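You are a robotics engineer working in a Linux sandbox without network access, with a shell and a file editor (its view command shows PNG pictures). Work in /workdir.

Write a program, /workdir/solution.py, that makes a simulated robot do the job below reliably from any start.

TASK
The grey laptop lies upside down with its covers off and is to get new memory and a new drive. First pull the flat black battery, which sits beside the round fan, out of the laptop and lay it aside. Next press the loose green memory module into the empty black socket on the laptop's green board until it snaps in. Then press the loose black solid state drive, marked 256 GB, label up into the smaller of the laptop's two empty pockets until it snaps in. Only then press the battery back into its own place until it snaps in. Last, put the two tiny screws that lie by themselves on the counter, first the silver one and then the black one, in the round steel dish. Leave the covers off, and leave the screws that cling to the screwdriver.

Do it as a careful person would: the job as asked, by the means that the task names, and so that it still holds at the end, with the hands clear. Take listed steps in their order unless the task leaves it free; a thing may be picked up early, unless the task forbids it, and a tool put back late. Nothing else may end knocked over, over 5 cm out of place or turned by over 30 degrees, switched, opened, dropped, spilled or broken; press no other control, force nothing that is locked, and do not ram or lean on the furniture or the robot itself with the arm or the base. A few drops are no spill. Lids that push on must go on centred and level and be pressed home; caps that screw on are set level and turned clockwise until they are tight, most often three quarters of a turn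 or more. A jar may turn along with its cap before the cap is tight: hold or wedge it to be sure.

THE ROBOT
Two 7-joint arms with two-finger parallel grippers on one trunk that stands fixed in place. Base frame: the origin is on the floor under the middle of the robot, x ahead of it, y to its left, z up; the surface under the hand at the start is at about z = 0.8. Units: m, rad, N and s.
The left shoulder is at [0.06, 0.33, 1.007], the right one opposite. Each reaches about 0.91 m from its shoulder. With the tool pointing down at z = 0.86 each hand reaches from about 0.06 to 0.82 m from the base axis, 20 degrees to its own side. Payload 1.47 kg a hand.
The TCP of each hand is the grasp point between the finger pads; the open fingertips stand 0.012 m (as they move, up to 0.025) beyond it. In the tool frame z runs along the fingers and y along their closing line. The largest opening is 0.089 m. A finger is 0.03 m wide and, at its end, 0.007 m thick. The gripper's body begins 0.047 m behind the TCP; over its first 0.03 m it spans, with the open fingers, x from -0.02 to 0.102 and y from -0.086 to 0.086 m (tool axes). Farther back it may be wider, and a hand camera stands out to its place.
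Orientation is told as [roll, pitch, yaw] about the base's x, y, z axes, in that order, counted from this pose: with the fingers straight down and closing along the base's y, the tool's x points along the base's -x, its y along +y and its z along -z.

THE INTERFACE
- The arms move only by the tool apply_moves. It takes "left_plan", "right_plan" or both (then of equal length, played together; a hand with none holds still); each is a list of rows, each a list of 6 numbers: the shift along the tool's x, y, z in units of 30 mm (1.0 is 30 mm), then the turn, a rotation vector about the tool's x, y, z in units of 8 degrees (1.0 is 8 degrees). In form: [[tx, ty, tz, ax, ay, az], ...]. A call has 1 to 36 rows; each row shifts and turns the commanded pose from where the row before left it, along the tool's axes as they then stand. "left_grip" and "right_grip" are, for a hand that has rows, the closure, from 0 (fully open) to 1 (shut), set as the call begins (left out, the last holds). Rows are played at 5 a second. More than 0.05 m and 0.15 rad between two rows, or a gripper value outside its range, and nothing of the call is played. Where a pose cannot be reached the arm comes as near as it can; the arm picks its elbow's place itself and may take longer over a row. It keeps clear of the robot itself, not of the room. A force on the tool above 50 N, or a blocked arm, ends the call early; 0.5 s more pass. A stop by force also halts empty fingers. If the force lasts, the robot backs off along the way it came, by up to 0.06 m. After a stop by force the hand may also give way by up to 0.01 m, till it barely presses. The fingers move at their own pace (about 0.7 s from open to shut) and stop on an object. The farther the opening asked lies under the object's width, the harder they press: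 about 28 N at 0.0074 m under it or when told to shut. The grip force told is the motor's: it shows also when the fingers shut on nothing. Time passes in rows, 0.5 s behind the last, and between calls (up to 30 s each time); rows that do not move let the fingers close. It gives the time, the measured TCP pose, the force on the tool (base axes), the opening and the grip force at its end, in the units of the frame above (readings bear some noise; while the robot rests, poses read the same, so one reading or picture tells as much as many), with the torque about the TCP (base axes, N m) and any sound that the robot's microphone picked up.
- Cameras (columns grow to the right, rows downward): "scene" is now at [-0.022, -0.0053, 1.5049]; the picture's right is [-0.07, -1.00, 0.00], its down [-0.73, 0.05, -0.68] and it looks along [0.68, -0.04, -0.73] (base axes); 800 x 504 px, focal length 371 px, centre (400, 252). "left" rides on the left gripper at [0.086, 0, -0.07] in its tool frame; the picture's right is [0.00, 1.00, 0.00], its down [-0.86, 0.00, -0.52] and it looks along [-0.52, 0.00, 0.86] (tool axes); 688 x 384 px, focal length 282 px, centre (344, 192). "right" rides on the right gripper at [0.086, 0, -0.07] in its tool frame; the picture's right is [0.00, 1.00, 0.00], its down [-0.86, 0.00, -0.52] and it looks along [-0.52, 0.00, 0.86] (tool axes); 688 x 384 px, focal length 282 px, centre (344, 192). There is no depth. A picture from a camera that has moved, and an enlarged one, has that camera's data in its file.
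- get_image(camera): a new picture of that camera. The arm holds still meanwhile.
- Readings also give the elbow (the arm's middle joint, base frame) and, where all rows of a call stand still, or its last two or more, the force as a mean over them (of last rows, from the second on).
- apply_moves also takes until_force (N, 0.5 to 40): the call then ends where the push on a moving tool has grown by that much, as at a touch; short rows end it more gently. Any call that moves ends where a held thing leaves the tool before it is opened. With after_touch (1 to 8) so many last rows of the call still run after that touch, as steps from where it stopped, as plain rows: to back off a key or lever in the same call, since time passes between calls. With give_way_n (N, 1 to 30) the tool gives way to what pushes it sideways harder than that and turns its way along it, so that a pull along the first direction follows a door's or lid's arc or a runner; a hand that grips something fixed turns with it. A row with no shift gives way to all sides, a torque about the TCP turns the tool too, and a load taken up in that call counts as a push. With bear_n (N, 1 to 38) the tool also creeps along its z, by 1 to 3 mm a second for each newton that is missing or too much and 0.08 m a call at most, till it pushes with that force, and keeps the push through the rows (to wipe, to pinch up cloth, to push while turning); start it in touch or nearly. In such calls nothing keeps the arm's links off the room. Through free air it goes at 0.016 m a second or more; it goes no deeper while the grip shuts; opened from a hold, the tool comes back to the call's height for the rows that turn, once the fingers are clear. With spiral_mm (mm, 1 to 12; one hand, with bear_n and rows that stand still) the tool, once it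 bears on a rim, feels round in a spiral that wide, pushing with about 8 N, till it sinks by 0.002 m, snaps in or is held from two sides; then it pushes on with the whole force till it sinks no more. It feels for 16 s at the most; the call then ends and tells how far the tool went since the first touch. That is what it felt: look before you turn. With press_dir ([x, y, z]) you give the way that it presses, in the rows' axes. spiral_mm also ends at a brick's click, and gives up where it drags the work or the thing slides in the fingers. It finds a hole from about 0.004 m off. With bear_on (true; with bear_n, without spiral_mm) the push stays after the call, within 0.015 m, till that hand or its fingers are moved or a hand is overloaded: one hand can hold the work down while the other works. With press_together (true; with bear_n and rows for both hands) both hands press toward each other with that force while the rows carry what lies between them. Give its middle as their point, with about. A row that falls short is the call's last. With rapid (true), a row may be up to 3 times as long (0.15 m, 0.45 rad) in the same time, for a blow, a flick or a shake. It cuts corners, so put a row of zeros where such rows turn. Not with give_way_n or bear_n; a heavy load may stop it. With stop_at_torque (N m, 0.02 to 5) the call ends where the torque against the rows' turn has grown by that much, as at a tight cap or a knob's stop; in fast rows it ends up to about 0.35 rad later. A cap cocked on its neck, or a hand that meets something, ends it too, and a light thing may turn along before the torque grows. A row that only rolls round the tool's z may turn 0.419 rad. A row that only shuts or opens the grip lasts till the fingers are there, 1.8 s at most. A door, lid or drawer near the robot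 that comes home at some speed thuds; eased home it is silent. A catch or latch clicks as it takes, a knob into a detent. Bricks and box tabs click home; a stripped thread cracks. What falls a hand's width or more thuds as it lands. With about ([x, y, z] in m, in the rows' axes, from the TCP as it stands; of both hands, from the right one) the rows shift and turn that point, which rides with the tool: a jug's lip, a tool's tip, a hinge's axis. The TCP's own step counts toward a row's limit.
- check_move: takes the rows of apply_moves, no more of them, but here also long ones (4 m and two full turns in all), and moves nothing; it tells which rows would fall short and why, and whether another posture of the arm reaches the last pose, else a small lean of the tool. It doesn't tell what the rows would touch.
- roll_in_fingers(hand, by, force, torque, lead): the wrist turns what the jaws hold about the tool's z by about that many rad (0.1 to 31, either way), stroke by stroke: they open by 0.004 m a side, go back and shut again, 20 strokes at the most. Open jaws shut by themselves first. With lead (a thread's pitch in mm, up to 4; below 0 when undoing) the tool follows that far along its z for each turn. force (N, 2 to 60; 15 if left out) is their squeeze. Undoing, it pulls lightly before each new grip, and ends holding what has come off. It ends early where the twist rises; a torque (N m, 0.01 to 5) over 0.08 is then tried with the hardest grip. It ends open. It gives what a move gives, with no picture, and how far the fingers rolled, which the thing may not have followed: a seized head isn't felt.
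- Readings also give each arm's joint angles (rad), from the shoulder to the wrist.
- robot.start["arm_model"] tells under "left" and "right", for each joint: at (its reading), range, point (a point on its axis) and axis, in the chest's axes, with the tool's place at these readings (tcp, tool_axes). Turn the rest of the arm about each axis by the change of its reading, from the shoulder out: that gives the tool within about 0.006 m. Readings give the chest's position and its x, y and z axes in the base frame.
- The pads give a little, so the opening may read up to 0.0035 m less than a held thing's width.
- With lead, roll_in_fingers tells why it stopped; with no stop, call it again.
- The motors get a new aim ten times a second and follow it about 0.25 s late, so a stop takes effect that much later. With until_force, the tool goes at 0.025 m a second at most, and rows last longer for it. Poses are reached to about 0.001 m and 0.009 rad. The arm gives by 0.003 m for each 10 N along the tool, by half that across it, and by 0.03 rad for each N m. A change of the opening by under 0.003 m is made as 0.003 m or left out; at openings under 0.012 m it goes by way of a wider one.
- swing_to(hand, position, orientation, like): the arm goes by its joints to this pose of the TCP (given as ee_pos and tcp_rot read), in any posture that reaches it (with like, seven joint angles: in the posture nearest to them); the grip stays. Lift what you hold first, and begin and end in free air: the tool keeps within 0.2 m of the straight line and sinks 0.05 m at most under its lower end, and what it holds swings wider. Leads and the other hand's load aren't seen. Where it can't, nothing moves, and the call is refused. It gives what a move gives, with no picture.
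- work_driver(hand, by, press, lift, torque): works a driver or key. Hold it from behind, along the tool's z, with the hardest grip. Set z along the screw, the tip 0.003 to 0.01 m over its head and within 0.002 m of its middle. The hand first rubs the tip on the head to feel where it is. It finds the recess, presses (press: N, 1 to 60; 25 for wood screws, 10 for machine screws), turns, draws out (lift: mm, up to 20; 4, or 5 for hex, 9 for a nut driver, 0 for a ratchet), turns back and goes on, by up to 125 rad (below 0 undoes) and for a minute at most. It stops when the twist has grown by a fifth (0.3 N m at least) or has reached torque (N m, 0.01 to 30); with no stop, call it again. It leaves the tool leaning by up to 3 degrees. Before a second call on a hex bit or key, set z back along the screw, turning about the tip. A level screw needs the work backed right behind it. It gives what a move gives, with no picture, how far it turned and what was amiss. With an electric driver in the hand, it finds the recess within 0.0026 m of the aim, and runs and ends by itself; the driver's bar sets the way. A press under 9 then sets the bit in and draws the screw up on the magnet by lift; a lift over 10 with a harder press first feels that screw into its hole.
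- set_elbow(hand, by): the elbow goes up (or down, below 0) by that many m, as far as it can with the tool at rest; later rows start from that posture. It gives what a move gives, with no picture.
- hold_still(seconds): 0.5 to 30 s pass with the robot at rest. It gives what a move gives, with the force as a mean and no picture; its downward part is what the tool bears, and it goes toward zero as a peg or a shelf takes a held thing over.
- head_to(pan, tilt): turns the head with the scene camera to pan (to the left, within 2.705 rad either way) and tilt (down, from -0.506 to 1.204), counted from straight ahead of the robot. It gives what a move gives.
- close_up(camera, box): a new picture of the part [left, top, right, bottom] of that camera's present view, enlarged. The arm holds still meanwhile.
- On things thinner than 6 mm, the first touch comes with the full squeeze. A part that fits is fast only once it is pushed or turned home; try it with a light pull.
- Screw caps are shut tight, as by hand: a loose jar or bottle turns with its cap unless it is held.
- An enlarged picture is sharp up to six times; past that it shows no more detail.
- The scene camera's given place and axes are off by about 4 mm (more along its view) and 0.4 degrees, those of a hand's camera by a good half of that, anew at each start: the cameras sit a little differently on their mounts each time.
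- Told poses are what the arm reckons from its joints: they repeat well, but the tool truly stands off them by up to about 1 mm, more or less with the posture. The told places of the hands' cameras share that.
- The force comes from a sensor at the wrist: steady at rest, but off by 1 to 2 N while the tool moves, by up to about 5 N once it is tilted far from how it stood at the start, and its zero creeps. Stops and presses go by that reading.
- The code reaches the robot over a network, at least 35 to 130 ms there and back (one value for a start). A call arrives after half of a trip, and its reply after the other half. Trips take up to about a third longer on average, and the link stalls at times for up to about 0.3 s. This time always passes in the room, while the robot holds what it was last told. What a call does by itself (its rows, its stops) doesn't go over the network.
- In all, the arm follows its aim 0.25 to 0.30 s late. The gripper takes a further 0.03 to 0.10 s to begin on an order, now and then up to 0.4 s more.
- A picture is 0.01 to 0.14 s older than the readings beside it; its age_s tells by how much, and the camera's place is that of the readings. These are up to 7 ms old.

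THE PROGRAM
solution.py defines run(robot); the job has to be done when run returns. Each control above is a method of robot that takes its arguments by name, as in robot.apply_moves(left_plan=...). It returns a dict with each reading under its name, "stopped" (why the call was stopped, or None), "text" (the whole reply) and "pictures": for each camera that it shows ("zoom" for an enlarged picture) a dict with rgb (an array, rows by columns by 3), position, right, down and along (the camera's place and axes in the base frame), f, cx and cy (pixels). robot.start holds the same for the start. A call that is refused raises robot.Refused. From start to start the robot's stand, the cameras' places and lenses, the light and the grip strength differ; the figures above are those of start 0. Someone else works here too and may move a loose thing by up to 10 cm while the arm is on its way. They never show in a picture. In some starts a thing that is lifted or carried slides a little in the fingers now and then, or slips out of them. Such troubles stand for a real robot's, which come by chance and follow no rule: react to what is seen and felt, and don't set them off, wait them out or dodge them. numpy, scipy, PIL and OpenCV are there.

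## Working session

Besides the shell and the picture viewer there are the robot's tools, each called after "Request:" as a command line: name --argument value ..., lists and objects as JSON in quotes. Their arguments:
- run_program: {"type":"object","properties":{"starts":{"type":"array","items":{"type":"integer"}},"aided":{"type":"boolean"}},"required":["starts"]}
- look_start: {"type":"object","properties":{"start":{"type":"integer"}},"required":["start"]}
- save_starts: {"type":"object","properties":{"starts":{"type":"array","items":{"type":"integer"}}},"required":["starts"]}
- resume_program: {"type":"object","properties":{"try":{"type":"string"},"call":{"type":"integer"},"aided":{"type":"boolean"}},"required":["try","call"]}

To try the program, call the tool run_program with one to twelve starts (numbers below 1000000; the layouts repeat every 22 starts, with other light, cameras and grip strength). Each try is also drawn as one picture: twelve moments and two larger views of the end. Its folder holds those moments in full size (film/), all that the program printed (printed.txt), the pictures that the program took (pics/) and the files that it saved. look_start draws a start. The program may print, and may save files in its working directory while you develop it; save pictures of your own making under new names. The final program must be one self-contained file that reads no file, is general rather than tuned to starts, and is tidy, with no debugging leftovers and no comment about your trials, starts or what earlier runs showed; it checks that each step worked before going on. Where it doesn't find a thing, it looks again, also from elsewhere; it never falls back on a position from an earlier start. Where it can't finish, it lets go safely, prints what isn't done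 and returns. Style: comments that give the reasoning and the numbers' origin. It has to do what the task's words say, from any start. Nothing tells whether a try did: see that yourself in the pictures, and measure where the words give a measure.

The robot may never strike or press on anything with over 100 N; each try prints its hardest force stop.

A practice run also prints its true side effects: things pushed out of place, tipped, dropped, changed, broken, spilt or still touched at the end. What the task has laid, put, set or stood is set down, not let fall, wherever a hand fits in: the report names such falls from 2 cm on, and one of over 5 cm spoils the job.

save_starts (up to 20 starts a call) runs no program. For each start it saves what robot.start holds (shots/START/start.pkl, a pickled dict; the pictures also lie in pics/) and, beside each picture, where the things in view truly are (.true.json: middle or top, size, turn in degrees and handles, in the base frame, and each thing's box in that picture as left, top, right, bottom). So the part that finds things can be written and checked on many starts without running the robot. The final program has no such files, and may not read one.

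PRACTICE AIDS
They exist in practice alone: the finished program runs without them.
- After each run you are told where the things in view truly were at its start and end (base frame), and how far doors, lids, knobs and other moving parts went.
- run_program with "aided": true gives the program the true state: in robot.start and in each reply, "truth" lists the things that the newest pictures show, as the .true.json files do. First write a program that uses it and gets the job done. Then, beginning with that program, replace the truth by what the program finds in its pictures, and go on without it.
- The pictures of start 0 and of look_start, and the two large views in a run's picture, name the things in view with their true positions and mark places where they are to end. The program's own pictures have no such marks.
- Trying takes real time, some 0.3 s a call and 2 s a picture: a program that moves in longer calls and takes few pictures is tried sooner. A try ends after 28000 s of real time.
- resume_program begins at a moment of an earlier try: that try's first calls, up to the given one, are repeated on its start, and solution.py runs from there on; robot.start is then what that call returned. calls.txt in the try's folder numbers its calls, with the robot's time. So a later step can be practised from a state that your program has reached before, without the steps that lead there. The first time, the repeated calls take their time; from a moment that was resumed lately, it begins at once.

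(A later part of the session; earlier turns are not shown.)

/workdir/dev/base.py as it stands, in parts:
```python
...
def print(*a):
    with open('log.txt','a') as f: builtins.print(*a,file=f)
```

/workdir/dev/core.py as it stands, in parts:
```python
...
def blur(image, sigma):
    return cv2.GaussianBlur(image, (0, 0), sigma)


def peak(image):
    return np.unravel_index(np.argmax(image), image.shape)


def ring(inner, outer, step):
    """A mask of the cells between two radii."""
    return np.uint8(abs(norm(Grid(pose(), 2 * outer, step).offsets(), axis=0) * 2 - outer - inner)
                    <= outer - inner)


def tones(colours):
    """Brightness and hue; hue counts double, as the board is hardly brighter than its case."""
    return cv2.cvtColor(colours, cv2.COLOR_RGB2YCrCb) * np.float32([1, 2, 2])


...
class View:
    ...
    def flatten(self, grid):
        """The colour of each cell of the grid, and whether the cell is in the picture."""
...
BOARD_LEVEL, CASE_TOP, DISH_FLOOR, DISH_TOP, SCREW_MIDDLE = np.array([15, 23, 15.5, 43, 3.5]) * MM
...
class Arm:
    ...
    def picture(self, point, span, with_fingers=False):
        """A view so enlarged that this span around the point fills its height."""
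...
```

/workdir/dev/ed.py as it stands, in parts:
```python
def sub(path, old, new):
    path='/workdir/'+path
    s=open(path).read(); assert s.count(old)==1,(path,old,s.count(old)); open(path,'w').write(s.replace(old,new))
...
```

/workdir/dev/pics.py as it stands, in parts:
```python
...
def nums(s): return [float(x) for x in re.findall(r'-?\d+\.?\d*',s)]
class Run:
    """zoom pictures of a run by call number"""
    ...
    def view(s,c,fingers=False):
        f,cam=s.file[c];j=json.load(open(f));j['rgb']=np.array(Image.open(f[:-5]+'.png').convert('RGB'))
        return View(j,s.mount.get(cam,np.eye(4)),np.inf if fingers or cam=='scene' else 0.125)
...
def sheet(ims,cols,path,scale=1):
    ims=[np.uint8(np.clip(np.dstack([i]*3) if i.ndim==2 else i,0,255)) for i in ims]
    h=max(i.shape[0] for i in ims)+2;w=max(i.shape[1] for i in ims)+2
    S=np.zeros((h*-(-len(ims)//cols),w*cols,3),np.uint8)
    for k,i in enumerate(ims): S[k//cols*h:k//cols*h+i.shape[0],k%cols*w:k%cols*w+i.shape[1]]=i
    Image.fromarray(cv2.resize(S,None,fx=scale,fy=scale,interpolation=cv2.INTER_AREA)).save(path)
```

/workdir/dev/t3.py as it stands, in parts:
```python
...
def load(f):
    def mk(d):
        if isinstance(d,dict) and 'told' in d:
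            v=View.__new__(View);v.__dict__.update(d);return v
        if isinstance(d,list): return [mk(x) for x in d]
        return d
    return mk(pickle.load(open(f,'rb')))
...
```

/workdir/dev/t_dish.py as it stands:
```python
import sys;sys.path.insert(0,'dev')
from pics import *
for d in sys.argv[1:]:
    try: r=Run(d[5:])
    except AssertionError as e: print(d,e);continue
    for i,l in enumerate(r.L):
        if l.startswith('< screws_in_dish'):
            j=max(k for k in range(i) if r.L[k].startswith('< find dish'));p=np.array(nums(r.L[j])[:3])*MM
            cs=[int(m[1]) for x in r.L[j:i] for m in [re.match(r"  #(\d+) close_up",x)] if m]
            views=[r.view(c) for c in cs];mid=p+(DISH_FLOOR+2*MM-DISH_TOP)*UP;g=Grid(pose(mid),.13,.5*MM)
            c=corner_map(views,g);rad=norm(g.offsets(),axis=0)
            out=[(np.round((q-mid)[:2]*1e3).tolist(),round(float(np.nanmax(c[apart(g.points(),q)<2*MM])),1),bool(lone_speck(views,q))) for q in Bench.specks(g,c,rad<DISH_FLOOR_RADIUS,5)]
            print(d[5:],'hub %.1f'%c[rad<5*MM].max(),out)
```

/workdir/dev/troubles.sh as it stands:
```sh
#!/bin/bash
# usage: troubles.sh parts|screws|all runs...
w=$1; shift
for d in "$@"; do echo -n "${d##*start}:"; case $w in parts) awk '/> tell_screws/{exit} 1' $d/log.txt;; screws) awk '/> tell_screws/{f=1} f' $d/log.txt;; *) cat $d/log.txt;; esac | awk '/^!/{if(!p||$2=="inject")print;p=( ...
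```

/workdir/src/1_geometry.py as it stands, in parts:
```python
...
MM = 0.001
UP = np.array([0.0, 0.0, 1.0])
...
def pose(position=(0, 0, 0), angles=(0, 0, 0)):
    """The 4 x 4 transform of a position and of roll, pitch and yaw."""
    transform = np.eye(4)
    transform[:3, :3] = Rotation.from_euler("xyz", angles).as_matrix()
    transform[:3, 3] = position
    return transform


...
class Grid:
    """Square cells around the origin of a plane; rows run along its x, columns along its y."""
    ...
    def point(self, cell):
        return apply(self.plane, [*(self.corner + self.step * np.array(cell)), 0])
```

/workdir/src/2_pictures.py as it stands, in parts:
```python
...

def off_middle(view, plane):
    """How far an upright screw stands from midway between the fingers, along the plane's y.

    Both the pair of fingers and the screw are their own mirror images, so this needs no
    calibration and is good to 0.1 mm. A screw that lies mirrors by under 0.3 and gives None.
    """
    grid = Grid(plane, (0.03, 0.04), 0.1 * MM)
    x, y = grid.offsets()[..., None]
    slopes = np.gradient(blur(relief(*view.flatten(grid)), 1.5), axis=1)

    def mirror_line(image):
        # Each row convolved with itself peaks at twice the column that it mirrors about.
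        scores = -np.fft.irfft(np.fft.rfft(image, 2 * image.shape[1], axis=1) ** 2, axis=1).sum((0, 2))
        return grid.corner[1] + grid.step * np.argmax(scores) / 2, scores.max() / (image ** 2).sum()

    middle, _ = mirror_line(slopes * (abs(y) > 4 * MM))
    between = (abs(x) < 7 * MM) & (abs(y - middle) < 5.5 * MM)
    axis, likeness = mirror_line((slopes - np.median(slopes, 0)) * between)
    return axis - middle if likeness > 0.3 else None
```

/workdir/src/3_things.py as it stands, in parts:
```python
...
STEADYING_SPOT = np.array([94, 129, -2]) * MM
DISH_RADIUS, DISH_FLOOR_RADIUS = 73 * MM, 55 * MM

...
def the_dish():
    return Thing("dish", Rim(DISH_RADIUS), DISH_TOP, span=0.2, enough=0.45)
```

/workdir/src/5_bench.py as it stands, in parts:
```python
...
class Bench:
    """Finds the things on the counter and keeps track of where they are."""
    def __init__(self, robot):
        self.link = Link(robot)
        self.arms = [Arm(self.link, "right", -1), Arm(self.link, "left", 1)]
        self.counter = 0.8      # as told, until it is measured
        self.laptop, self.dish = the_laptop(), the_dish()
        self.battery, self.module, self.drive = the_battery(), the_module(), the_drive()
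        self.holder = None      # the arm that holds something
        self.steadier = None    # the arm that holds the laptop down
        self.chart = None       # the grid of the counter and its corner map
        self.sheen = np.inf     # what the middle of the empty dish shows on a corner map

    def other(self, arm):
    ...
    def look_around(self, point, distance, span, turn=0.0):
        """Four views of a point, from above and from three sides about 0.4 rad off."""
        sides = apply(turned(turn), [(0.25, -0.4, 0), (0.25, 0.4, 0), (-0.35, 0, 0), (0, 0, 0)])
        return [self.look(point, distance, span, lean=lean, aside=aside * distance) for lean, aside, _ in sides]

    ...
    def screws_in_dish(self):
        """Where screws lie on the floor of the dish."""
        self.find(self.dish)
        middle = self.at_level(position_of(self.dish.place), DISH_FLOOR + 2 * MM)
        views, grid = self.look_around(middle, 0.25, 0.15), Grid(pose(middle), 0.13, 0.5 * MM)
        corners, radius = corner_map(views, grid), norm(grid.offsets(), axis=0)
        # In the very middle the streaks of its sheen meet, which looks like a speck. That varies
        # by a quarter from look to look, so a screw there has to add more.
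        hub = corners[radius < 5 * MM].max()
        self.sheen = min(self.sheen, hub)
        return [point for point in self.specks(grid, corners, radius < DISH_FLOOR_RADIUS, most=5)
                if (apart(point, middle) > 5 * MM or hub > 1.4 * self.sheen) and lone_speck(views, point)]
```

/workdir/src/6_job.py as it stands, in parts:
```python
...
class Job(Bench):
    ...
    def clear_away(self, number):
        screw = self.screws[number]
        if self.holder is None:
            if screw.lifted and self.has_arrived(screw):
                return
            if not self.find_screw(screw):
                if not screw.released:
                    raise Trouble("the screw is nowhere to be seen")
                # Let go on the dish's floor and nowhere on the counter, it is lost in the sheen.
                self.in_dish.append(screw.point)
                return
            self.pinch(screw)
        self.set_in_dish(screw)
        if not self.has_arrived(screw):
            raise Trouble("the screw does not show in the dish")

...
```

```bash
cd /workdir && cat > dev/t_dish2.py <<'E'
import sys,pickle;sys.path.insert(0,'dev')
from pics import *
sets={}
for d in sys.argv[1:]:
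    try: r=Run(d[5:])
    except (AssertionError,FileNotFoundError) as e: print(d,e);continue
    S=[]
    for i,l in enumerate(r.L):
        if l.startswith('< screws_in_dish'):
            j=max(k for k in range(i) if r.L[k].startswith('< find dish'));p=np.array(nums(r.L[j])[:3])*MM
            cs=[int(m[1]) for x in r.L[j:i] for m in [re.match(r"  #(\d+) close_up",x)] if m]
            views=[r.view(c) for c in cs];mid=p+(DISH_FLOOR+2*MM-DISH_TOP)*UP
            S.append((mid,views))
    if S: sets[d[5:]]=S
pickle.dump(sets,open('/tmp/dishsets.pkl','wb'));print({k:len(v) for k,v in sets.items()})
E
python3 dev/t_dish2.py runs/024_* ; python3 dev/t_dish.py runs/024_*
cat > /tmp/s.py <<'E'
import sys,pickle;sys.path.insert(0,'/workdir/dev')
from pics import *
sets=pickle.load(open('/tmp/dishsets.pkl','rb'))
ims=[]
for n in (150,152,153,155,156):
    S=sets[f'024_start{n}']
    for k in (0,1):
        mid,views=S[k]
        for v in views: ims.append(v.flatten(Grid(pose(mid,(0,0,np.pi)),0.06,0.3*MM))[0])
sheet(ims,8,'/tmp/a.png')
E
python3 /tmp/s.py
```

```text
{'024_start147': 3, '024_start148': 3, '024_start149': 3, '024_start150': 4, '024_start151': 3, '024_start152': 4, '024_start153': 4, '024_start154': 3, '024_start155': 4, '024_start156': 4, '024_start157': 3, '024_start158': 3}
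024_start147 hub 7.4 [([-1.0, -2.0], 7.4, True)]
024_start147 hub 7.9 [([0.0, -1.0], 7.9, False), ([-20.0, 15.0], 6.0, True)]
024_start147 hub 7.4 [([-13.0, -21.0], 16.7, True), ([-20.0, 14.0], 5.9, False), ([-1.0, -1.0], 7.4, True)]
024_start148 hub 12.0 [([0.0, -2.0], 12.0, True)]
024_start148 hub 12.6 [([-19.0, 11.0], 12.9, True), ([1.0, -2.0], 12.6, False)]
024_start148 hub 12.6 [([-12.0, -20.0], 24.3, True), ([-19.0, 12.0], 10.7, True), ([0.0, 1.0], 12.6, False)]
024_start149 hub 9.7 [([0.0, 1.0], 9.7, True)]
024_start149 hub 9.6 [([-18.0, 12.0], 12.4, True), ([1.0, -2.0], 9.5, True)]
024_start149 hub 10.1 [([-13.0, -22.0], 23.2, True), ([-19.0, 12.0], 12.3, True), ([1.0, -1.0], 10.1, True)]
024_start150 hub 9.8 [([1.0, -3.0], 9.8, True)]
024_start150 hub 11.6 [([2.0, 1.0], 11.2, False)]
024_start150 hub 11.3 [([3.0, 1.0], 11.2, False)]
024_start150 hub 12.3 [([-13.0, -21.0], 17.9, True), ([2.0, 0.0], 12.3, True)]
024_start151 hub 10.7 [([-1.0, -1.0], 10.7, True)]
024_start151 hub 11.7 [([-21.0, 9.0], 13.7, True), ([1.0, -1.0], 11.7, True)]
024_start151 hub 11.8 [([-12.0, -20.0], 21.2, True), ([0.0, -1.0], 11.8, True), ([-21.0, 9.0], 9.9, False)]
024_start152 hub 13.3 [([-1.0, 1.0], 13.3, True)]
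024_start152 hub 13.6 [([2.0, -9.0], 19.8, False)]
024_start152 hub 16.3 [([-1.0, -5.0], 17.3, False)]
024_start152 hub 20.0 [([-14.0, -21.0], 17.1, True), ([1.0, -2.0], 20.0, True)]
024_start153 hub 7.9 [([0.0, -1.0], 7.9, False)]
024_start153 hub 8.8 [([4.0, 0.0], 8.8, False)]
024_start153 hub 10.1 [([4.0, 1.0], 10.1, False)]
024_start153 hub 9.3 [([-11.0, -23.0], 14.5, True), ([4.0, 0.0], 9.2, False)]
024_start154 hub 13.0 [([-2.0, -3.0], 13.0, True)]
024_start154 hub 13.5 [([0.0, -2.0], 13.5, True), ([-18.0, 14.0], 9.3, True)]
024_start154 hub 12.8 [([-12.0, -21.0], 16.7, True), ([0.0, -1.0], 12.8, False), ([-19.0, 14.0], 8.3, True)]
024_start155 hub 9.1 [([0.0, -1.0], 9.1, False)]
024_start155 hub 9.6 [([1.0, -3.0], 9.6, True), ([-19.0, 9.0], 9.4, False)]
024_start155 hub 8.9 [([0.0, -3.0], 8.9, True), ([-20.0, 10.0], 7.0, False)]
024_start155 hub 9.5 [([-11.0, -21.0], 16.5, True), ([1.0, 0.0], 9.3, False), ([-19.0, 11.0], 6.0, False)]
024_start156 hub 10.1 [([-1.0, -2.0], 9.1, False)]
024_start156 hub 13.6 [([1.0, 1.0], 13.6, True)]
024_start156 hub 13.8 [([3.0, 1.0], 13.8, False)]
024_start156 hub 14.9 [([-13.0, -21.0], 26.2, True), ([1.0, 2.0], 14.9, True)]
024_start157 hub 10.5 [([-1.0, -2.0], 10.5, True)]
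024_start157 hub 11.0 [([-21.0, 14.0], 11.8, True), ([-1.0, 0.0], 11.0, True)]
024_start157 hub 11.1 [([-21.0, 12.0], 12.2, True), ([-12.0, -21.0], 18.7, True), ([0.0, -1.0], 11.0, True)]
024_start158 hub 10.3 [([-1.0, -2.0], 10.3, False)]
024_start158 hub 11.1 [([-20.0, 13.0], 13.1, True), ([-1.0, -1.0], 11.1, True)]
024_start158 hub 11.6 [([-21.0, 12.0], 12.2, True), ([-12.0, -20.0], 20.1, True), ([-1.0, 1.0], 11.6, False)]
```

View /tmp/a.png

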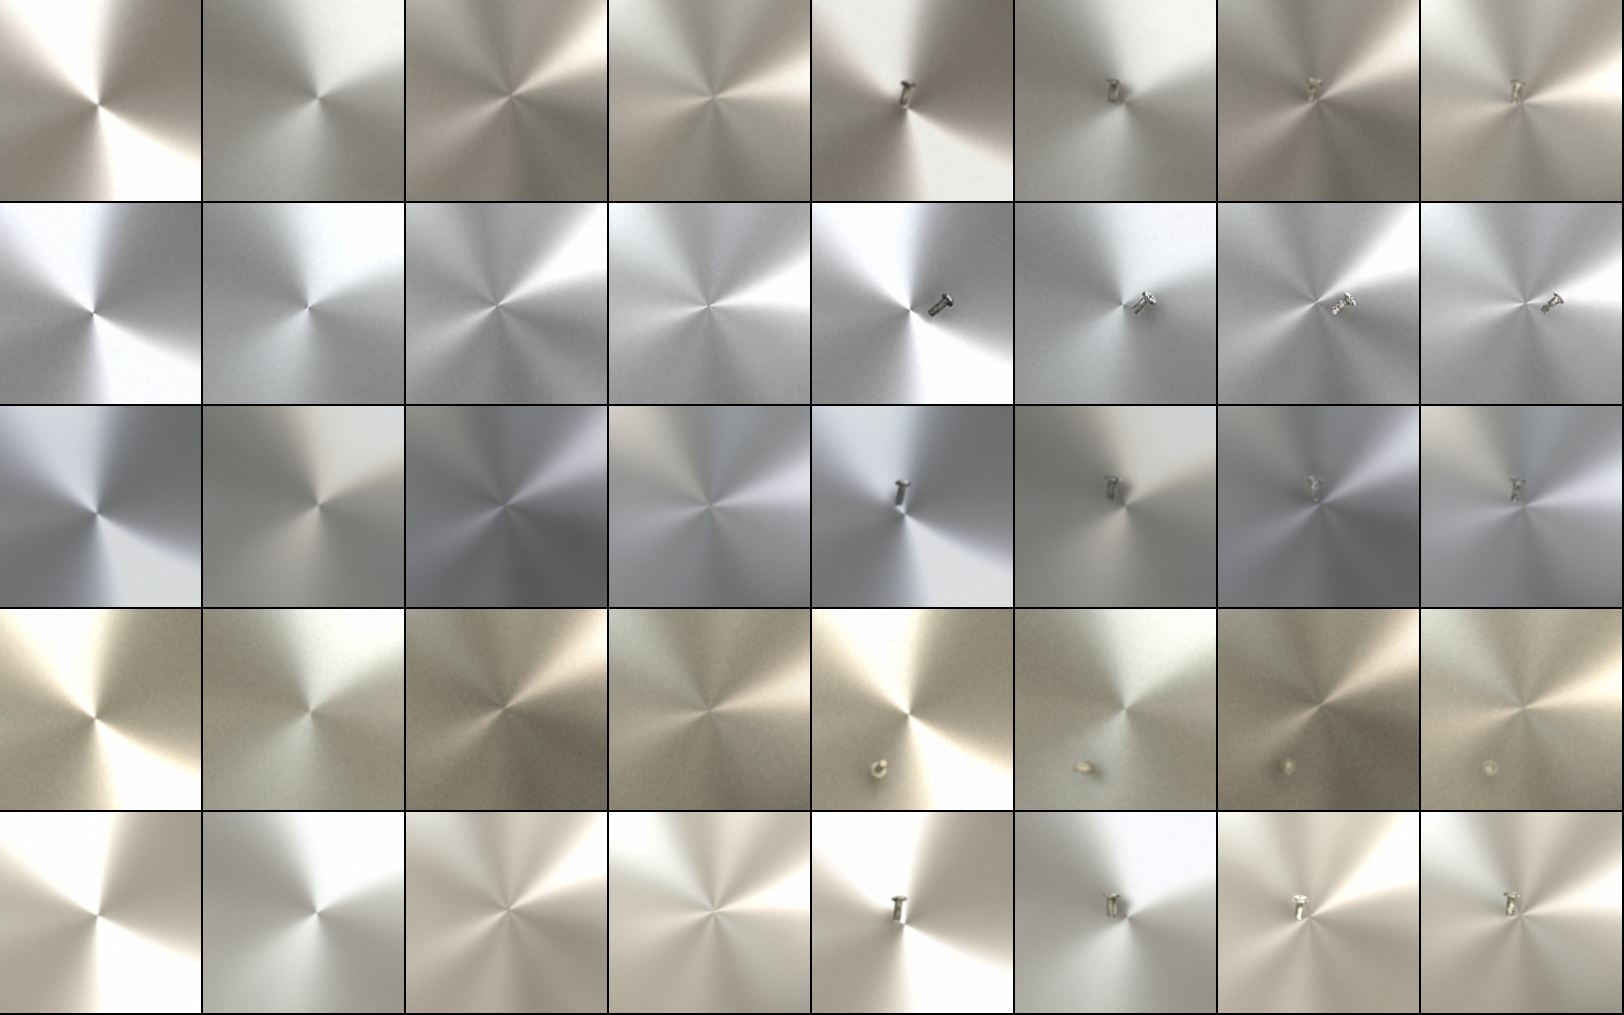

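```bash
cd /workdir && python3 dev/t_dish2.py runs/011_* runs/012_* runs/018_* runs/022_* runs/023_* runs/024_* | cut -c1-1500
cat > /tmp/s.py <<'E'
import sys,pickle;sys.path.insert(0,'/workdir/dev')
from pics import *
sets=pickle.load(open('/tmp/dishsets.pkl','rb'))
def ray_breaks(view, grid):
    offsets = grid.offsets()
    slopes = np.array(np.gradient(blur(tones(view.flatten(grid)[0])[..., 0], 1)))
    near = norm(offsets, axis=0) < 0.02
    hub=np.zeros(2)
    for _ in range(8):
        rays = offsets - hub[:, None, None]
        r=norm(rays,axis=0)+2*MM
        along=(slopes*rays).sum(0)/r
        w=(1/r/np.sqrt(blur(along**2,3)+0.5))[near]
        hub = np.linalg.lstsq(slopes[:, near].T*w[:,None], (slopes * offsets).sum(0)[near]*w, rcond=None)[0]
    return np.sqrt(blur(along**2,3)),hub
ims=[]
for name,S in sets.items():
    if not name.startswith('024'): continue
    for mid,views in S[:2]+S[-1:]:
        g=Grid(pose(mid),.13,.5*MM)
        R=[ray_breaks(v,g) for v in views]
        m=np.min([r[0] for r in R],0)
        ims.append(m*40)
sheet(ims,6,'/tmp/a.png',0.9)
E
python3 /tmp/s.py
```

```text
{'011_start104': 3, '012_start105': 3, '012_start106': 3, '012_start108': 3, '012_start109': 3, '012_start110': 5, '018_start111': 2, '018_start112': 7, '018_start115': 10, '018_start116': 10, '018_start117': 3, '018_start118': 3, '018_start119': 3, '018_start120': 10, '018_start121': 5, '018_start122': 10, '023_start135': 1, '023_start136': 1, '023_start137': 1, '023_start138': 1, '023_start139': 1, '023_start140': 1, '023_start141': 1, '023_start142': 1, '023_start143': 1, '023_start144': 1, '023_start145': 1, '023_start146': 1, '024_start147': 3, '024_start148': 3, '024_start149': 3, '024_start150': 4, '024_start151': 3, '024_start152': 4, '024_start153': 4, '024_start154':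 3, '024_start155': 4, '024_start156': 4, '024_start157': 3, '024_start158': 3}
```

View /tmp/a.png

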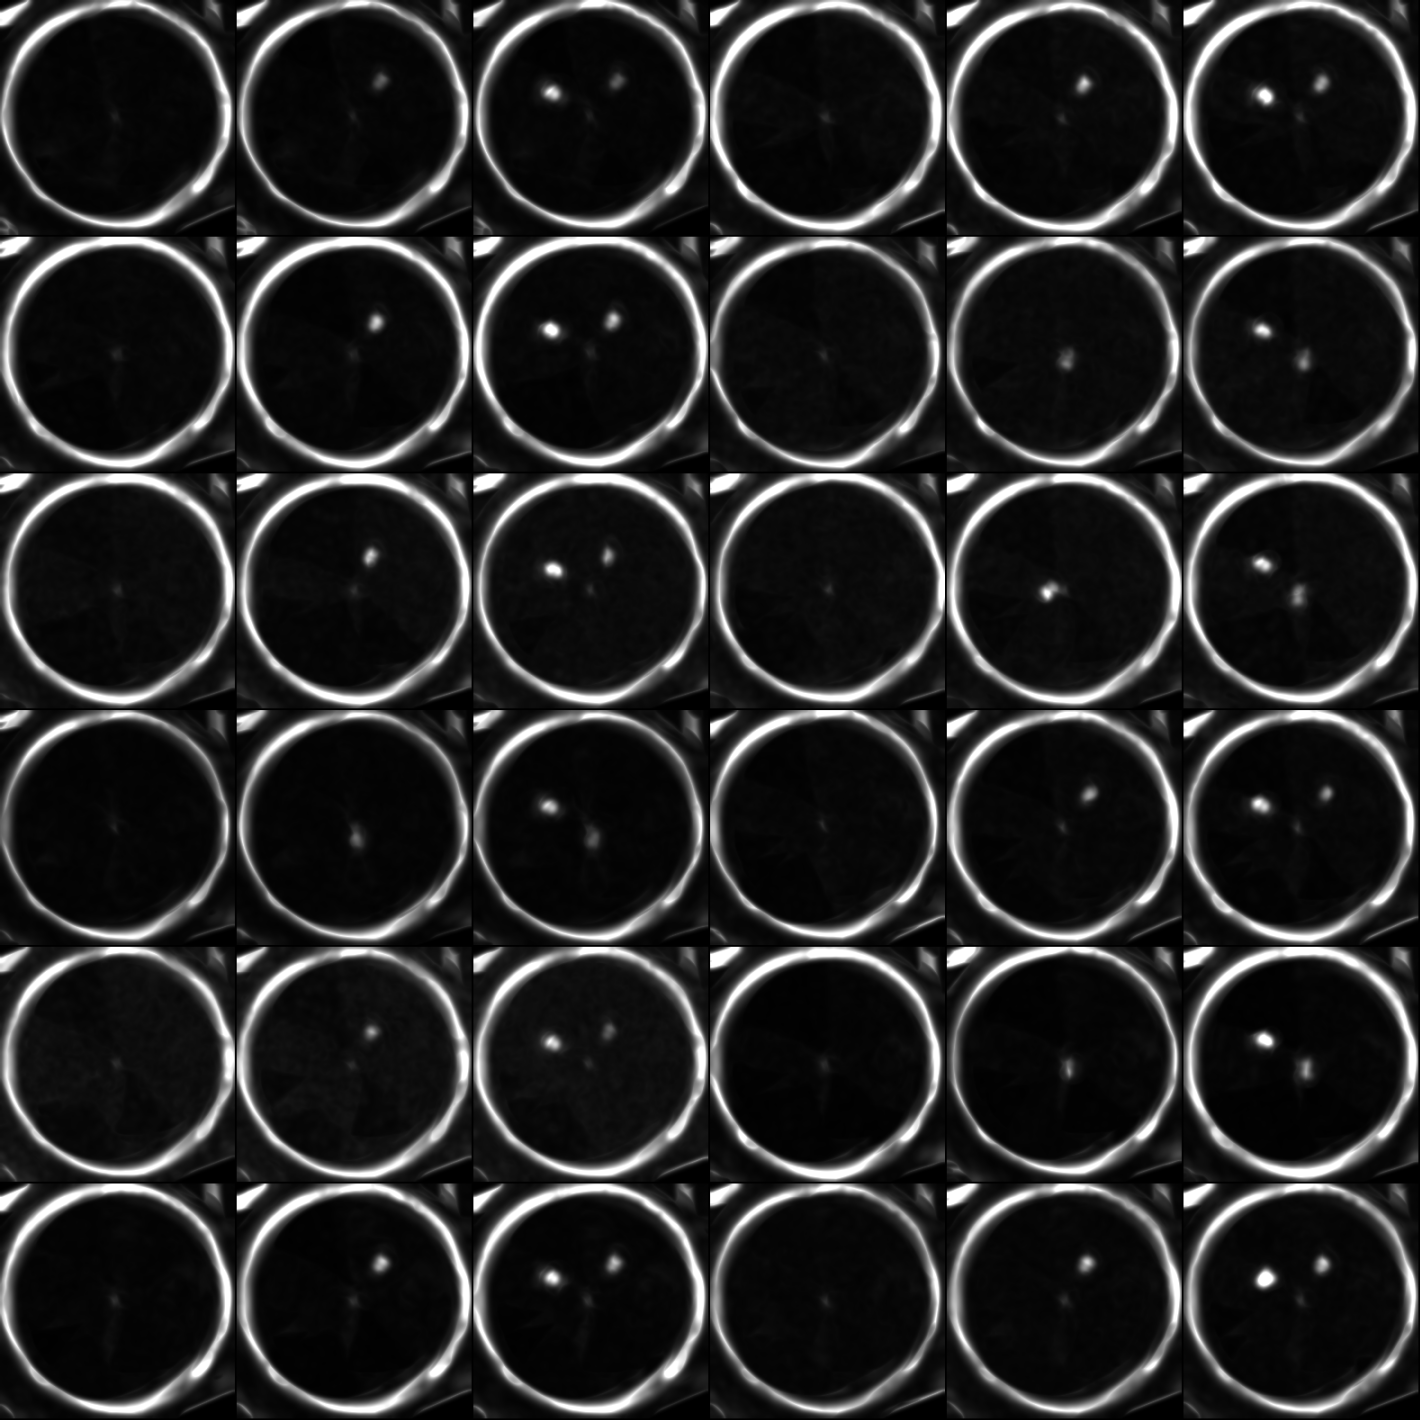

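```bash
cd /workdir && cat > /tmp/s.py <<'E'
import sys,pickle;sys.path.insert(0,'/workdir/dev')
from pics import *
sets=pickle.load(open('/tmp/dishsets.pkl','rb'))
def ray_breaks(view, grid,mask,it,sig):
    offsets = grid.offsets()
    slopes = np.array(np.gradient(blur(tones(view.flatten(grid)[0])[..., 0], 1)))
    near = norm(offsets, axis=0) < 0.02
    hub=np.zeros(2)
    for _ in range(it):
        rays = offsets - hub[:, None, None]
        r=norm(rays,axis=0)+MM
        along=(slopes*rays).sum(0)/r
        b=np.sqrt(blur(along**2*(r>mask+MM),sig))
        w=(1/r/(b+0.7))[near]
        hub = np.linalg.lstsq(slopes[:, near].T*w[:,None], (slopes * offsets).sum(0)[near]*w, rcond=None)[0]
    return b
for mask,it,sig in [(0,8,3),(1.5*MM,8,3),(2.5*MM,8,3),(2*MM,4,3),(2*MM,2,3),(2*MM,4,4)]:
  E=[];P=[];ER=[];PR=[]
  for name,S in sets.items():
    if name.startswith('018'): continue
    for k,(mid,views) in enumerate(S):
        n=0 if k==0 else 2 if k==len(S)-1 else 1
        if name=='012_start110' and k>0: continue
        g=Grid(pose(mid),.13,.5*MM);off=g.offsets();rad=norm(off,axis=0)
        m=np.min([ray_breaks(v,g,mask,it,sig) for v in views],0)*(rad<0.045)
        med=np.median(m[rad<0.045])
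        rr=m/(cv2.dilate(m, ring(8 * MM, 16 * MM, g.step)) + 0.1)
        pk=[]
        for i in range(3):
            c=peak(m);pk.append((m[c]-med,rr[c]));m[norm(off-off[:,c[0],c[1]][:,None,None],axis=0)<12*MM]=0
        E.append(pk[n][0]);P+=[p[0] for p in pk[:n]];ER.append(pk[n][1]);PR+=[p[1] for p in pk[:n]]
  print(mask,it,sig,'false',np.sort(E)[-4:].round(2),'true',np.sort(P)[:5].round(2),'| ratio',np.sort(ER)[-4:].round(2),np.sort(PR)[:5].round(2))
E
python3 /tmp/s.py
```

```text
0 8 3 false [1.72 1.74 1.78 1.78] true [2.23 2.24 2.3  2.34 2.37] | ratio [3.37 3.79 3.98 4.32] [1.73 2.19 2.21 2.48 2.53]
0.0015 8 3 false [1.22 1.23 1.25 1.25] true [2.23 2.24 2.29 2.34 2.37] | ratio [2.59 2.62 2.86 3.3 ] [1.88 2.19 2.22 2.54 2.56]
0.0025 8 3 false [0.56 0.57 0.6  0.61] true [2.23 2.24 2.29 2.34 2.37] | ratio [1.36 1.39 1.42 1.49] [2.19 2.31 2.86 3.12 3.31]
0.002 4 3 false [0.8  0.81 0.85 0.88] true [2.23 2.24 2.28 2.34 2.37] | ratio [1.93 1.95 1.97 2.09] [2.19 2.21 2.26 3.06 3.13]
0.002 2 3 false [0.9  0.93 0.95 0.98] true [2.22 2.24 2.25 2.34 2.37] | ratio [2.19 2.26 2.26 2.3 ] [2.2  2.38 2.62 3.12 3.15]
0.002 4 4 false [0.75 0.75 0.77 0.79] true [1.82 1.94 1.99 2.01 2.04] | ratio [1.73 1.76 1.81 1.88] [1.9  1.98 2.33 2.4  2.42]
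```

```bash
cd /workdir && cat > /tmp/s.py <<'E'
import sys,pickle;sys.path.insert(0,'/workdir/dev')
from pics import *
sets=pickle.load(open('/tmp/dishsets.pkl','rb'))
def flaws(view, grid):
    offsets = grid.offsets()
    slopes = np.array(np.gradient(blur(tones(view.flatten(grid)[0])[..., 0], 1)))
    near, hub = norm(offsets, axis=0) < 0.02, np.zeros(2)
    for _ in range(8):
        x, y = offsets - hub[:, None, None]
        radius = np.hypot(x, y) + MM
        along, across = (np.sqrt(blur((slope / radius) ** 2 * (radius > 3.5 * MM), 3))
                         for slope in (slopes[0] * x + slopes[1] * y, slopes[1] * x - slopes[0] * y))
        rows = (slopes / radius / (along + 0.7))[:, near]
        hub = np.linalg.lstsq(rows.T, (rows * offsets[:, near]).sum(0), rcond=None)[0]
    return np.minimum(along, across)
M={}
for name,S in sets.items():
    for k,(mid,views) in enumerate(S):
        g=Grid(pose(mid),.13,.5*MM);M[name,k]=np.min([flaws(v,g) for v in views],0)
off=g.offsets();rad=norm(off,axis=0)
for R in (0.045,0.05,0.055,0.058):
  E=[];P=[]
  for name,S in sets.items():
    for k,(mid,views) in enumerate(S):
        n=0 if k==0 else 2 if k==len(S)-1 else 1
        m=M[name,k]*(rad<R)
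        med=np.median(m[rad<R])
        pk=[];at=[]
        for i in range(3):
            c=peak(m);pk.append(m[c]-med);at.append((off[:,c[0],c[1]]*1e3).round().tolist());m[norm(off-off[:,c[0],c[1]][:,None,None],axis=0)<12*MM]=0
        if name.startswith('018') or name=='012_start110':
            if R==0.055 and k<3: print(name,k,np.round(pk,1),at[:2])
            continue
        E.append(pk[n]);P+=pk[:n]
  print(R,'false',np.sort(E)[-4:].round(2),'true',np.sort(P)[:5].round(2))
E
python3 /tmp/s.py
```

```text
0.045 false [0.56 0.57 0.6  0.61] true [1.79 2.03 2.23 2.28 2.28]
0.05 false [0.61 0.64 0.66 0.73] true [1.79 2.03 2.23 2.28 2.28]
012_start110 0 [1.3 0.5 0.4] [[49.0, 23.0], [23.0, 49.0]]
012_start110 1 [3.8 1.5 0.5] [[-24.0, 12.0], [48.0, 24.0]]
012_start110 2 [4.1 1.2 0.5] [[-23.0, 13.0], [50.0, 21.0]]
018_start111 0 [1.7 0.6 0.5] [[50.0, 23.0], [1.0, -1.0]]
018_start111 1 [1.6 0.7 0.6] [[50.0, 22.0], [42.0, 30.0]]
018_start112 0 [0.9 0.6 0.3] [[46.0, 28.0], [52.0, 17.0]]
018_start112 1 [1.3 0.4 0.3] [[48.0, 24.0], [53.0, 13.0]]
018_start112 2 [1.2 0.4 0.4] [[48.0, 25.0], [53.0, 14.0]]
018_start115 0 [1.3 0.3 0.3] [[50.0, 22.0], [42.0, 31.0]]
018_start115 1 [1.4 0.4 0.3] [[49.0, 23.0], [6.0, -54.0]]
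018_start115 2 [1.5 0.4 0.4] [[49.0, 24.0], [21.0, 50.0]]
018_start116 0 [1.3 0.4 0.4] [[50.0, 23.0], [41.0, 32.0]]
018_start116 1 [1.3 0.4 0.3] [[49.0, 23.0], [41.0, 32.0]]
018_start116 2 [1.3 0.3 0.3] [[48.0, 23.0], [0.0, -1.0]]
018_start117 0 [1.3 0.4 0.4] [[50.0, 23.0], [14.0, -53.0]]
018_start117 1 [1.2 0.6 0.4] [[49.0, 23.0], [16.0, -53.0]]
018_start117 2 [1.  0.5 0.4] [[52.0, 19.0], [46.0, 30.0]]
018_start118 0 [1.4 0.5 0.5] [[50.0, 23.0], [24.0, 49.0]]
018_start118 1 [1.4 0.5 0.5] [[50.0, 23.0], [54.0, 12.0]]
018_start118 2 [1.6 0.5 0.5] [[50.0, 21.0], [1.0, -1.0]]
018_start119 0 [1.2 0.8 0.6] [[51.0, 21.0], [30.0, 46.0]]
018_start119 1 [1.3 0.8 0.6] [[51.0, 21.0], [30.0, 46.0]]
018_start119 2 [4.2 1.2 0.9] [[-22.0, 12.0], [50.0, 21.0]]
018_start120 0 [1.5 0.6 0.5] [[50.0, 20.0], [22.0, 50.0]]
018_start120 1 [1.7 0.5 0.5] [[50.0, 22.0], [22.0, 50.0]]
018_start120 2 [1.7 0.5 0.5] [[50.0, 23.0], [2.0, 0.0]]
018_start121 0 [1.5 0.5 0.4] [[50.0, 22.0], [2.0, -1.0]]
018_start121 1 [1.6 0.6 0.5] [[50.0, 23.0], [2.0, -1.0]]
018_start121 2 [1.3 0.5 0.5] [[47.0, 25.0], [52.0, 14.0]]
018_start122 0 [1.2 0.6 0.4] [[50.0, 21.0], [28.0, 47.0]]
018_start122 1 [1.2 0.4 0.4] [[50.0, 21.0], [42.0, 30.0]]
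018_start122 2 [1.3 0.4 0.3] [[50.0, 22.0], [41.0, 31.0]]
0.055 false [1.87 1.99 2.11 2.13] true [1.79 2.03 2.23 2.28 2.28]
0.058 false [1.86 1.99 2.11 2.12] true [1.79 2.03 2.23 2.28 2.28]
```

```bash
cd /workdir && cat > /tmp/e.py <<'E'
import sys; sys.path.insert(0,'/workdir/dev')
from ed import *
sub('src/2_pictures.py','''def off_middle(view, plane):''','''def ray_breaks(view, grid):
    """How strongly each cell breaks the sheen of spun steel, which runs in rays from a hub.

    The hub is the point from which brightness changes least along the rays; what breaks them
    counts less from round to round. Within 2.5 mm of it the rays are finer than the picture.
    """
    offsets = grid.offsets()
    slopes = np.array(np.gradient(blur(tones(view.flatten(grid)[0])[..., 0], 1)))
    near, hub = norm(offsets, axis=0) < 0.02, np.zeros(2)
    for _ in range(8):
        rays = offsets - hub[:, None, None]
        radius = norm(rays, axis=0)
        along = (slopes * rays).sum(0) / (radius + MM)
        breaks = np.sqrt(blur(along ** 2 * (radius > 2.5 * MM), 3))
        rows = (slopes / (radius + MM) / (breaks + 0.7))[:, near]
        hub = np.linalg.lstsq(rows.T, (rows * offsets[:, near]).sum(0), rcond=None)[0]
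    return breaks


def off_middle(view, plane):''')
s=open('/workdir/src/5_bench.py').read()
i=s.index("        views, grid = self.look_around(middle, 0.25, 0.15)")
s=s[:i]+'''        grid = Grid(pose(middle), 0.13, 0.5 * MM)
        breaks = np.min([ray_breaks(view, grid) for view in self.look_around(middle, 0.25, 0.15)], 0)
        floor = norm(grid.offsets(), axis=0) < DISH_FLOOR_RADIUS
        # The bare floor stays within 0.7 grey levels a cell of its grain, and a screw adds over 2.
        spots = np.uint8(floor & (breaks > np.median(breaks[floor]) + 1.3))
        middles = cv2.connectedComponentsWithStats(cv2.dilate(spots, ring(0, 2 * MM, grid.step)))[3]
        return [grid.point((row, column)) for column, row in middles[1:]]
'''
s=s.replace('''        self.sheen = np.inf     # what the middle of the empty dish shows on a corner map
''','')
open('/workdir/src/5_bench.py','w').write(s)
sub('src/3_things.py','73 * MM, 55 * MM','73 * MM, 47 * MM')
sub('src/6_job.py',"it is lost in the sheen.","it has rolled out of view.")
E
python3 /tmp/e.py; grep -n "DISH_FLOOR_RADIUS\|sheen" src/*; dev/build.sh dev/hook.py
cat > dev/t_dish3.py <<'E'
import sys,pickle;sys.path.insert(0,'/workdir/dev')
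from pics import *
sets=pickle.load(open('/tmp/dishsets.pkl','rb'))
for name,S in sets.items():
    out=[]
    for mid,views in S:
        b=Bench.__new__(Bench);b.dish=the_dish();b.dish.place=pose(mid);b.counter=mid[2]-DISH_FLOOR-2*MM
        b.find=lambda t:None;b.look_around=lambda *a:views
        out.append([tuple(int(v) for v in ((p-mid)[:2]*1e3).round()) for p in b.screws_in_dish()])
    if any(out): print(name,out)
E
python3 dev/t_dish3.py
```

```text
src/2_pictures.py:225:    """How strongly each cell breaks the sheen of spun steel, which runs in rays from a hub.
src/3_things.py:16:DISH_RADIUS, DISH_FLOOR_RADIUS = 73 * MM, 47 * MM
src/5_bench.py:236:        floor = norm(grid.offsets(), axis=0) < DISH_FLOOR_RADIUS
1407 solution.py
011_start104 [[], [(-21, 11)], [(-21, -13), (-22, 10)]]
012_start105 [[], [(-21, 13)], [(-20, 11), (-12, -22)]]
012_start106 [[], [(-15, 14)], [(-22, -13), (-15, 14)]]
012_start108 [[], [(-20, 11)], [(-21, 12), (-12, -21)]]
012_start109 [[], [(-21, 15)], [(-21, 15), (2, -21)]]
012_start110 [[], [(-23, 12)], [(-23, 12)], [(-16, 11)], [(-17, 11)]]
018_start119 [[], [], [(-22, 12)]]
024_start147 [[], [(-20, 15)], [(-20, 15), (-14, -22)]]
024_start148 [[], [(-18, 11)], [(-19, 11), (-12, -21)]]
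024_start149 [[], [(-17, 12)], [(-19, 12), (-13, -22)]]
024_start150 [[], [(4, 2)], [(5, 2)], [(-13, -21), (4, 2)]]
024_start151 [[], [(-19, 9)], [(-19, 10), (-12, -21)]]
024_start152 [[], [(0, -8)], [(0, -8)], [(-15, -21), (4, -2)]]
024_start153 [[], [(7, 1)], [(6, 2)], [(-12, -23), (7, 1)]]
024_start154 [[], [(-19, 14)], [(-19, 14), (-12, -22)]]
024_start155 [[], [(-18, 10)], [(-19, 9)], [(-18, 10), (-12, -22)]]
024_start156 [[], [(3, 3)], [(5, 2)], [(-13, -20), (3, 3)]]
024_start157 [[], [(-21, 15)], [(-21, 13), (-13, -22)]]
024_start158 [[], [(-20, 12)], [(-20, 12), (-12, -20)]]
```

```bash
cd /workdir && cat > /tmp/s.py <<'E'
import sys,pickle;sys.path.insert(0,'/workdir/dev')
from pics import *
sets=pickle.load(open('/tmp/dishsets.pkl','rb'))
ims=[]
for name,S in sets.items():
    if name=='012_start110': T=S
    elif name.startswith('018'): T=S[-1:]
    else: continue
    for mid,views in T: ims.append(views[3].flatten(Grid(pose(mid,(0,0,np.pi)),0.14,0.5*MM))[0])
sheet(ims,5,'/tmp/a.png')
E
python3 /tmp/s.py; cat runs/012_start110/printed.txt | cut -c1-200; dev/troubles.sh screws runs/012_start110
```

```text
All steps are done.
110:2x clear_away screw does not show in dish; => All steps are done.
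```

View /tmp/a.png

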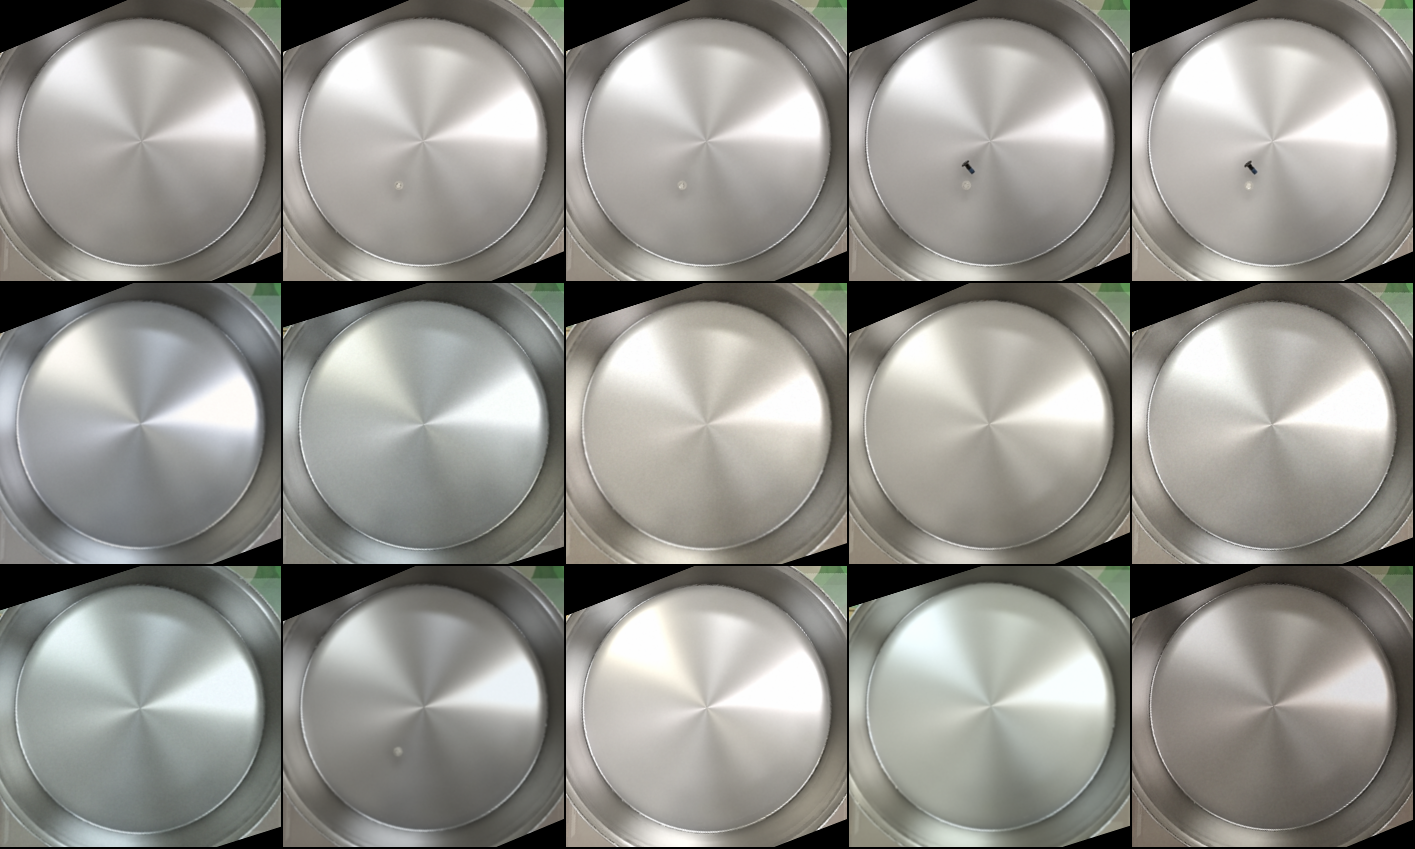

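```bash
cd /workdir; cat dev/calls.sh; awk '/> fit_in memory/{f=1} /> fit_in drive/{exit} f' runs/024_start151/log.txt | grep -vE "^    fit|close_up" | sed 's/q7.*E \[[^]]*\]//' | cut -c1-170 | head -60
```

```text
#!/bin/bash
# dev/calls.sh run from to
awk -v a="  #$2 " -v b="  #$3 " 'index($0,a)==1{f=1} index($0,b)==1{f=0} f' /workdir/runs/$1/log.txt | grep -vE "^(T |    fit|    rim)" | sed -E 's/q7 .*E \[[^]]*\]//; s/ t[0-9.]+ / /; s/U .*as much.*/TOUCH/; s/\{.camera.: (.[a-z]+.).*/\1/' | tr -s ' ' | cut -c1-150
> fit_in memory module @166
> find laptop @166
  #167 l n15 t227.7 [ 299.9  550.7 1000.5] [  -0.1    0.  -179.9] F [0.1, -0.2, 0.0] w 0.0    
  #168 r n1 t228.5 [ 580.3 -379.9  888.6] [ 0.1 -0.1 95.2] F [-0.4, 0.1, 0.1] w 64.4    
  #169 r n13 t231.8 [ 405.5 -101.1  925.9] [   0.    16.  -174.9] F [-0.3, 0.3, 0.3] w 64.4    
< find laptop [466.2 -95.4 815.8] [0. 0. 5.]
> find memory module @170
  #171 r n12 t235.3 [ 299.  -550.6 1000.1] [   0.     0.2 -179.8] F [-0.2, 0.1, 0.2] w 64.4    
  #172 head_to {'pan': 0, 'tilt': 0.92} 
  #174 r n8 t245.9 [ 422.1 -293.9  922.9] [ -0.3  15.8 172.4] F [-0.3, 0.2, -0.1] w 64.4    
  #176 r n1 t247.1 [ 430.5 -292.2  916.4] [ -0.2  15.8 170.9] F [-0.3, -0.2, 0.0] w 64.4    
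< find memory module [ 492.8 -302.5  806.9] [ 0.   0.  -8.9]
> take memory module  @177
  #178 r n3 t249.5 [ 495.6 -302.9  888.8] [  0.4   0.1 171. ] F [0.3, 0.1, -0.2] w 76.3    
  #179 r n1 t250.4 [ 495.2 -303.3  855.8] [ -0.1   0.  171. ] F [0.0, -0.2, 0.2] w 76.3    
> glance right memory module  @179
< glance memory module inhand [  2.5   0.3 -49.6] [  -0.1    0.  -179.9] seat [  41.7 -218.3  -15.9] [  0.    0.  -13.9]
  #181 r n4 t252.1 [ 495.7 -302.9  825.6] [  0.   0. 171.] F [-0.4, -0.3, 0.2] w 76.3    
  #182 r n1 t252.9 [ 495.6 -303.3  825.3] [ -0.1   0.1 171. ] F [-0.3, -0.1, 0.1] w 76.3    
  #183 r n23 t256.4 [ 496.1 -303.8  819.5] [ -0.1   0.1 171. ] F [-0.3, 0.1, 0.5] w 76.3  U d): the force on the tool changed by as much as was  
  #184 r n2 t257.5 [ 496.  -303.8  821.8] [ -0.1   0.1 171. ] F [0.0, 0.1, -0.1] w 76.3    
  #185 r n1 t258.3 [ 494.9 -303.9  822.8] [ -0.1   0.1 171. ] F [0.0, -0.2, -0.2] w 76.3    
  #186 r n1 t259.1 [ 496.4 -302.3  822.8] [  0.4  -0.2 171.4] F [0.0, 0.1, -0.1] w 76.3    
  #187 r n1 t259.9 [ 494.9 -304.2  822.6] [ -0.1  -0.2 170.8] F [0.0, 0.0, 0.0] w 76.3    
  #188 r n3 t262.5 [ 496.5 -304.2  824.8] [ -0.3   0.2 171.3] F [-0.6, -0.3, 2.9] w 63.4   ): the held thing left the tool; the commanded pose  
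  #189 r n3 t263.7 [ 497.1 -305.3  826. ] [ -0.6   0.2 171.2] F [0.1, -2.0, 4.3] w 57.2    
! take TROUBLE the fingers miss the memory module
! fit_in TROUBLE the fingers miss the memory module
> recover @189
  #190 r n6 t264.8 [ 495.7 -304.4  843.1] [ -0.4   0.1 171.2] F [-0.4, -0.1, -0.4] w 60.1   ): the held thing left the tool; the commanded pose  
! recover TROUBLE stopped in row 3 (right hand): the held thing left the tool; the commanded pose is now the measured one
> recover @190
  #191 r n3 t266.2 [ 495.5 -304.3  843. ] [ -0.4   0.1 171.2] F [0.1, -0.1, -0.1] w 69.1    
  #192 r n4 t267.6 [ 495.7 -304.3  867.9] [ -0.5   0.1 171.2] F [-0.1, 0.2, -0.2] w 69.1    
> fit_in memory module @192
> find laptop @192
  #193 r n1 t268.5 [ 495.3 -304.6  889.4] [ -0.4   0.2 171.2] F [-0.2, -0.2, 0.1] w 69.1    
  #194 r n6 t270.4 [ 403.8 -100.6  925. ] [  -0.2   15.8 -175.3] F [-0.4, -0.4, 0.2] w 69.1    
< find laptop [465.9 -95.6 815.8] [0. 0. 5.]
> find memory module @195
  #196 r n5 t273.4 [ 431.5 -292.5  915.3] [  0.1  16.2 171.4] F [-0.2, -0.2, -0.2] w 69.1    
< find memory module [ 487.8 -298.2  806.7] [  0.   0. -18.]
> take memory module  @197
  #198 r n12 t277.6 [ 488.  -298.9  889.1] [  -0.1   -0.1 -108.4] F [0.1, 0.0, -0.2] w 39.2    
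  #199 r n1 t278.5 [ 488.6 -296.9  861.9] [   0.1    0.  -107.4] F [0.3, -0.1, 0.3] w 39.2    
> glance right memory module  @199
< glance memory module inhand [  1.4  -1.  -55.7] [-0.   0.1 89.3] seat [  37.  -212.6  -16. ] [  0.   0. -23.]
  #201 r n4 t280.9 [ 487.6 -299.1  831.2] [  -0.1    0.1 -108.3] F [0.1, 0.0, 0.0] w 39.2    
  #202 r n1 t281.8 [ 487.7 -298.   831.4] [  -0.1    0.1 -108.3] F [0.2, -0.2, -0.1] w 39.2    
  #203 r n19 t284.8 [ 487.5 -298.   826.6] [  -0.1    0.1 -108.3] F [-0.1, -0.2, 1.9] w 39.2  U d): the force on the tool changed by as much as was  
  #204 r n1 t285.6 [ 486.4 -298.   827.4] [  -0.1    0.1 -107.8] F [0.0, 0.0, 0.1] w 39.2    
  #205 r n1 t286.5 [ 487.9 -298.5  828. ] [   0.2    0.  -108.1] F [0.3, 0.1, 0.2] w 39.2    
  #206 r n1 t287.4 [ 487.1 -297.4  827.9] [   0.3    0.  -108.2] F [0.2, -0.5, 0.0] w 39.2    
  #207 r n1 t288.2 [ 488.2 -298.2  828. ] [  -0.2   -0.2 -108.1] F [0.2, 0.2, 0.3] w 39.2    
  #208 r n3 t289.6 [ 488.  -298.2  828.1] [  -0.3   -0.2 -108.1] F [-0.2, 0.0, 0.0] w 29.9    
  #209 r n2 t290.6 [ 488.  -298.4  832.8] [  -0.2   -0.2 -108.1] F [-0.2, 0.2, -0.1] w 29.9    
  #210 r n2 t291.8 [ 488.  -298.3  837.9] [  -0.2   -0.2 -108.1] F [0.0, 0.0, -0.4] w 29.9    
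  #211 r n2 t292.8 [ 487.5 -298.4  843.5] [  -0.2   -0.2 -108.1] F [-0.1, -0.4, -0.5] w 29.9    
> carry memory module  @211
  #212 r n1 t293.6 [ 487.3 -297.9  856.7] [  -0.3   -0.1 -108.2] F [-0.3, 0.4, -0.4] w 29.9    
```

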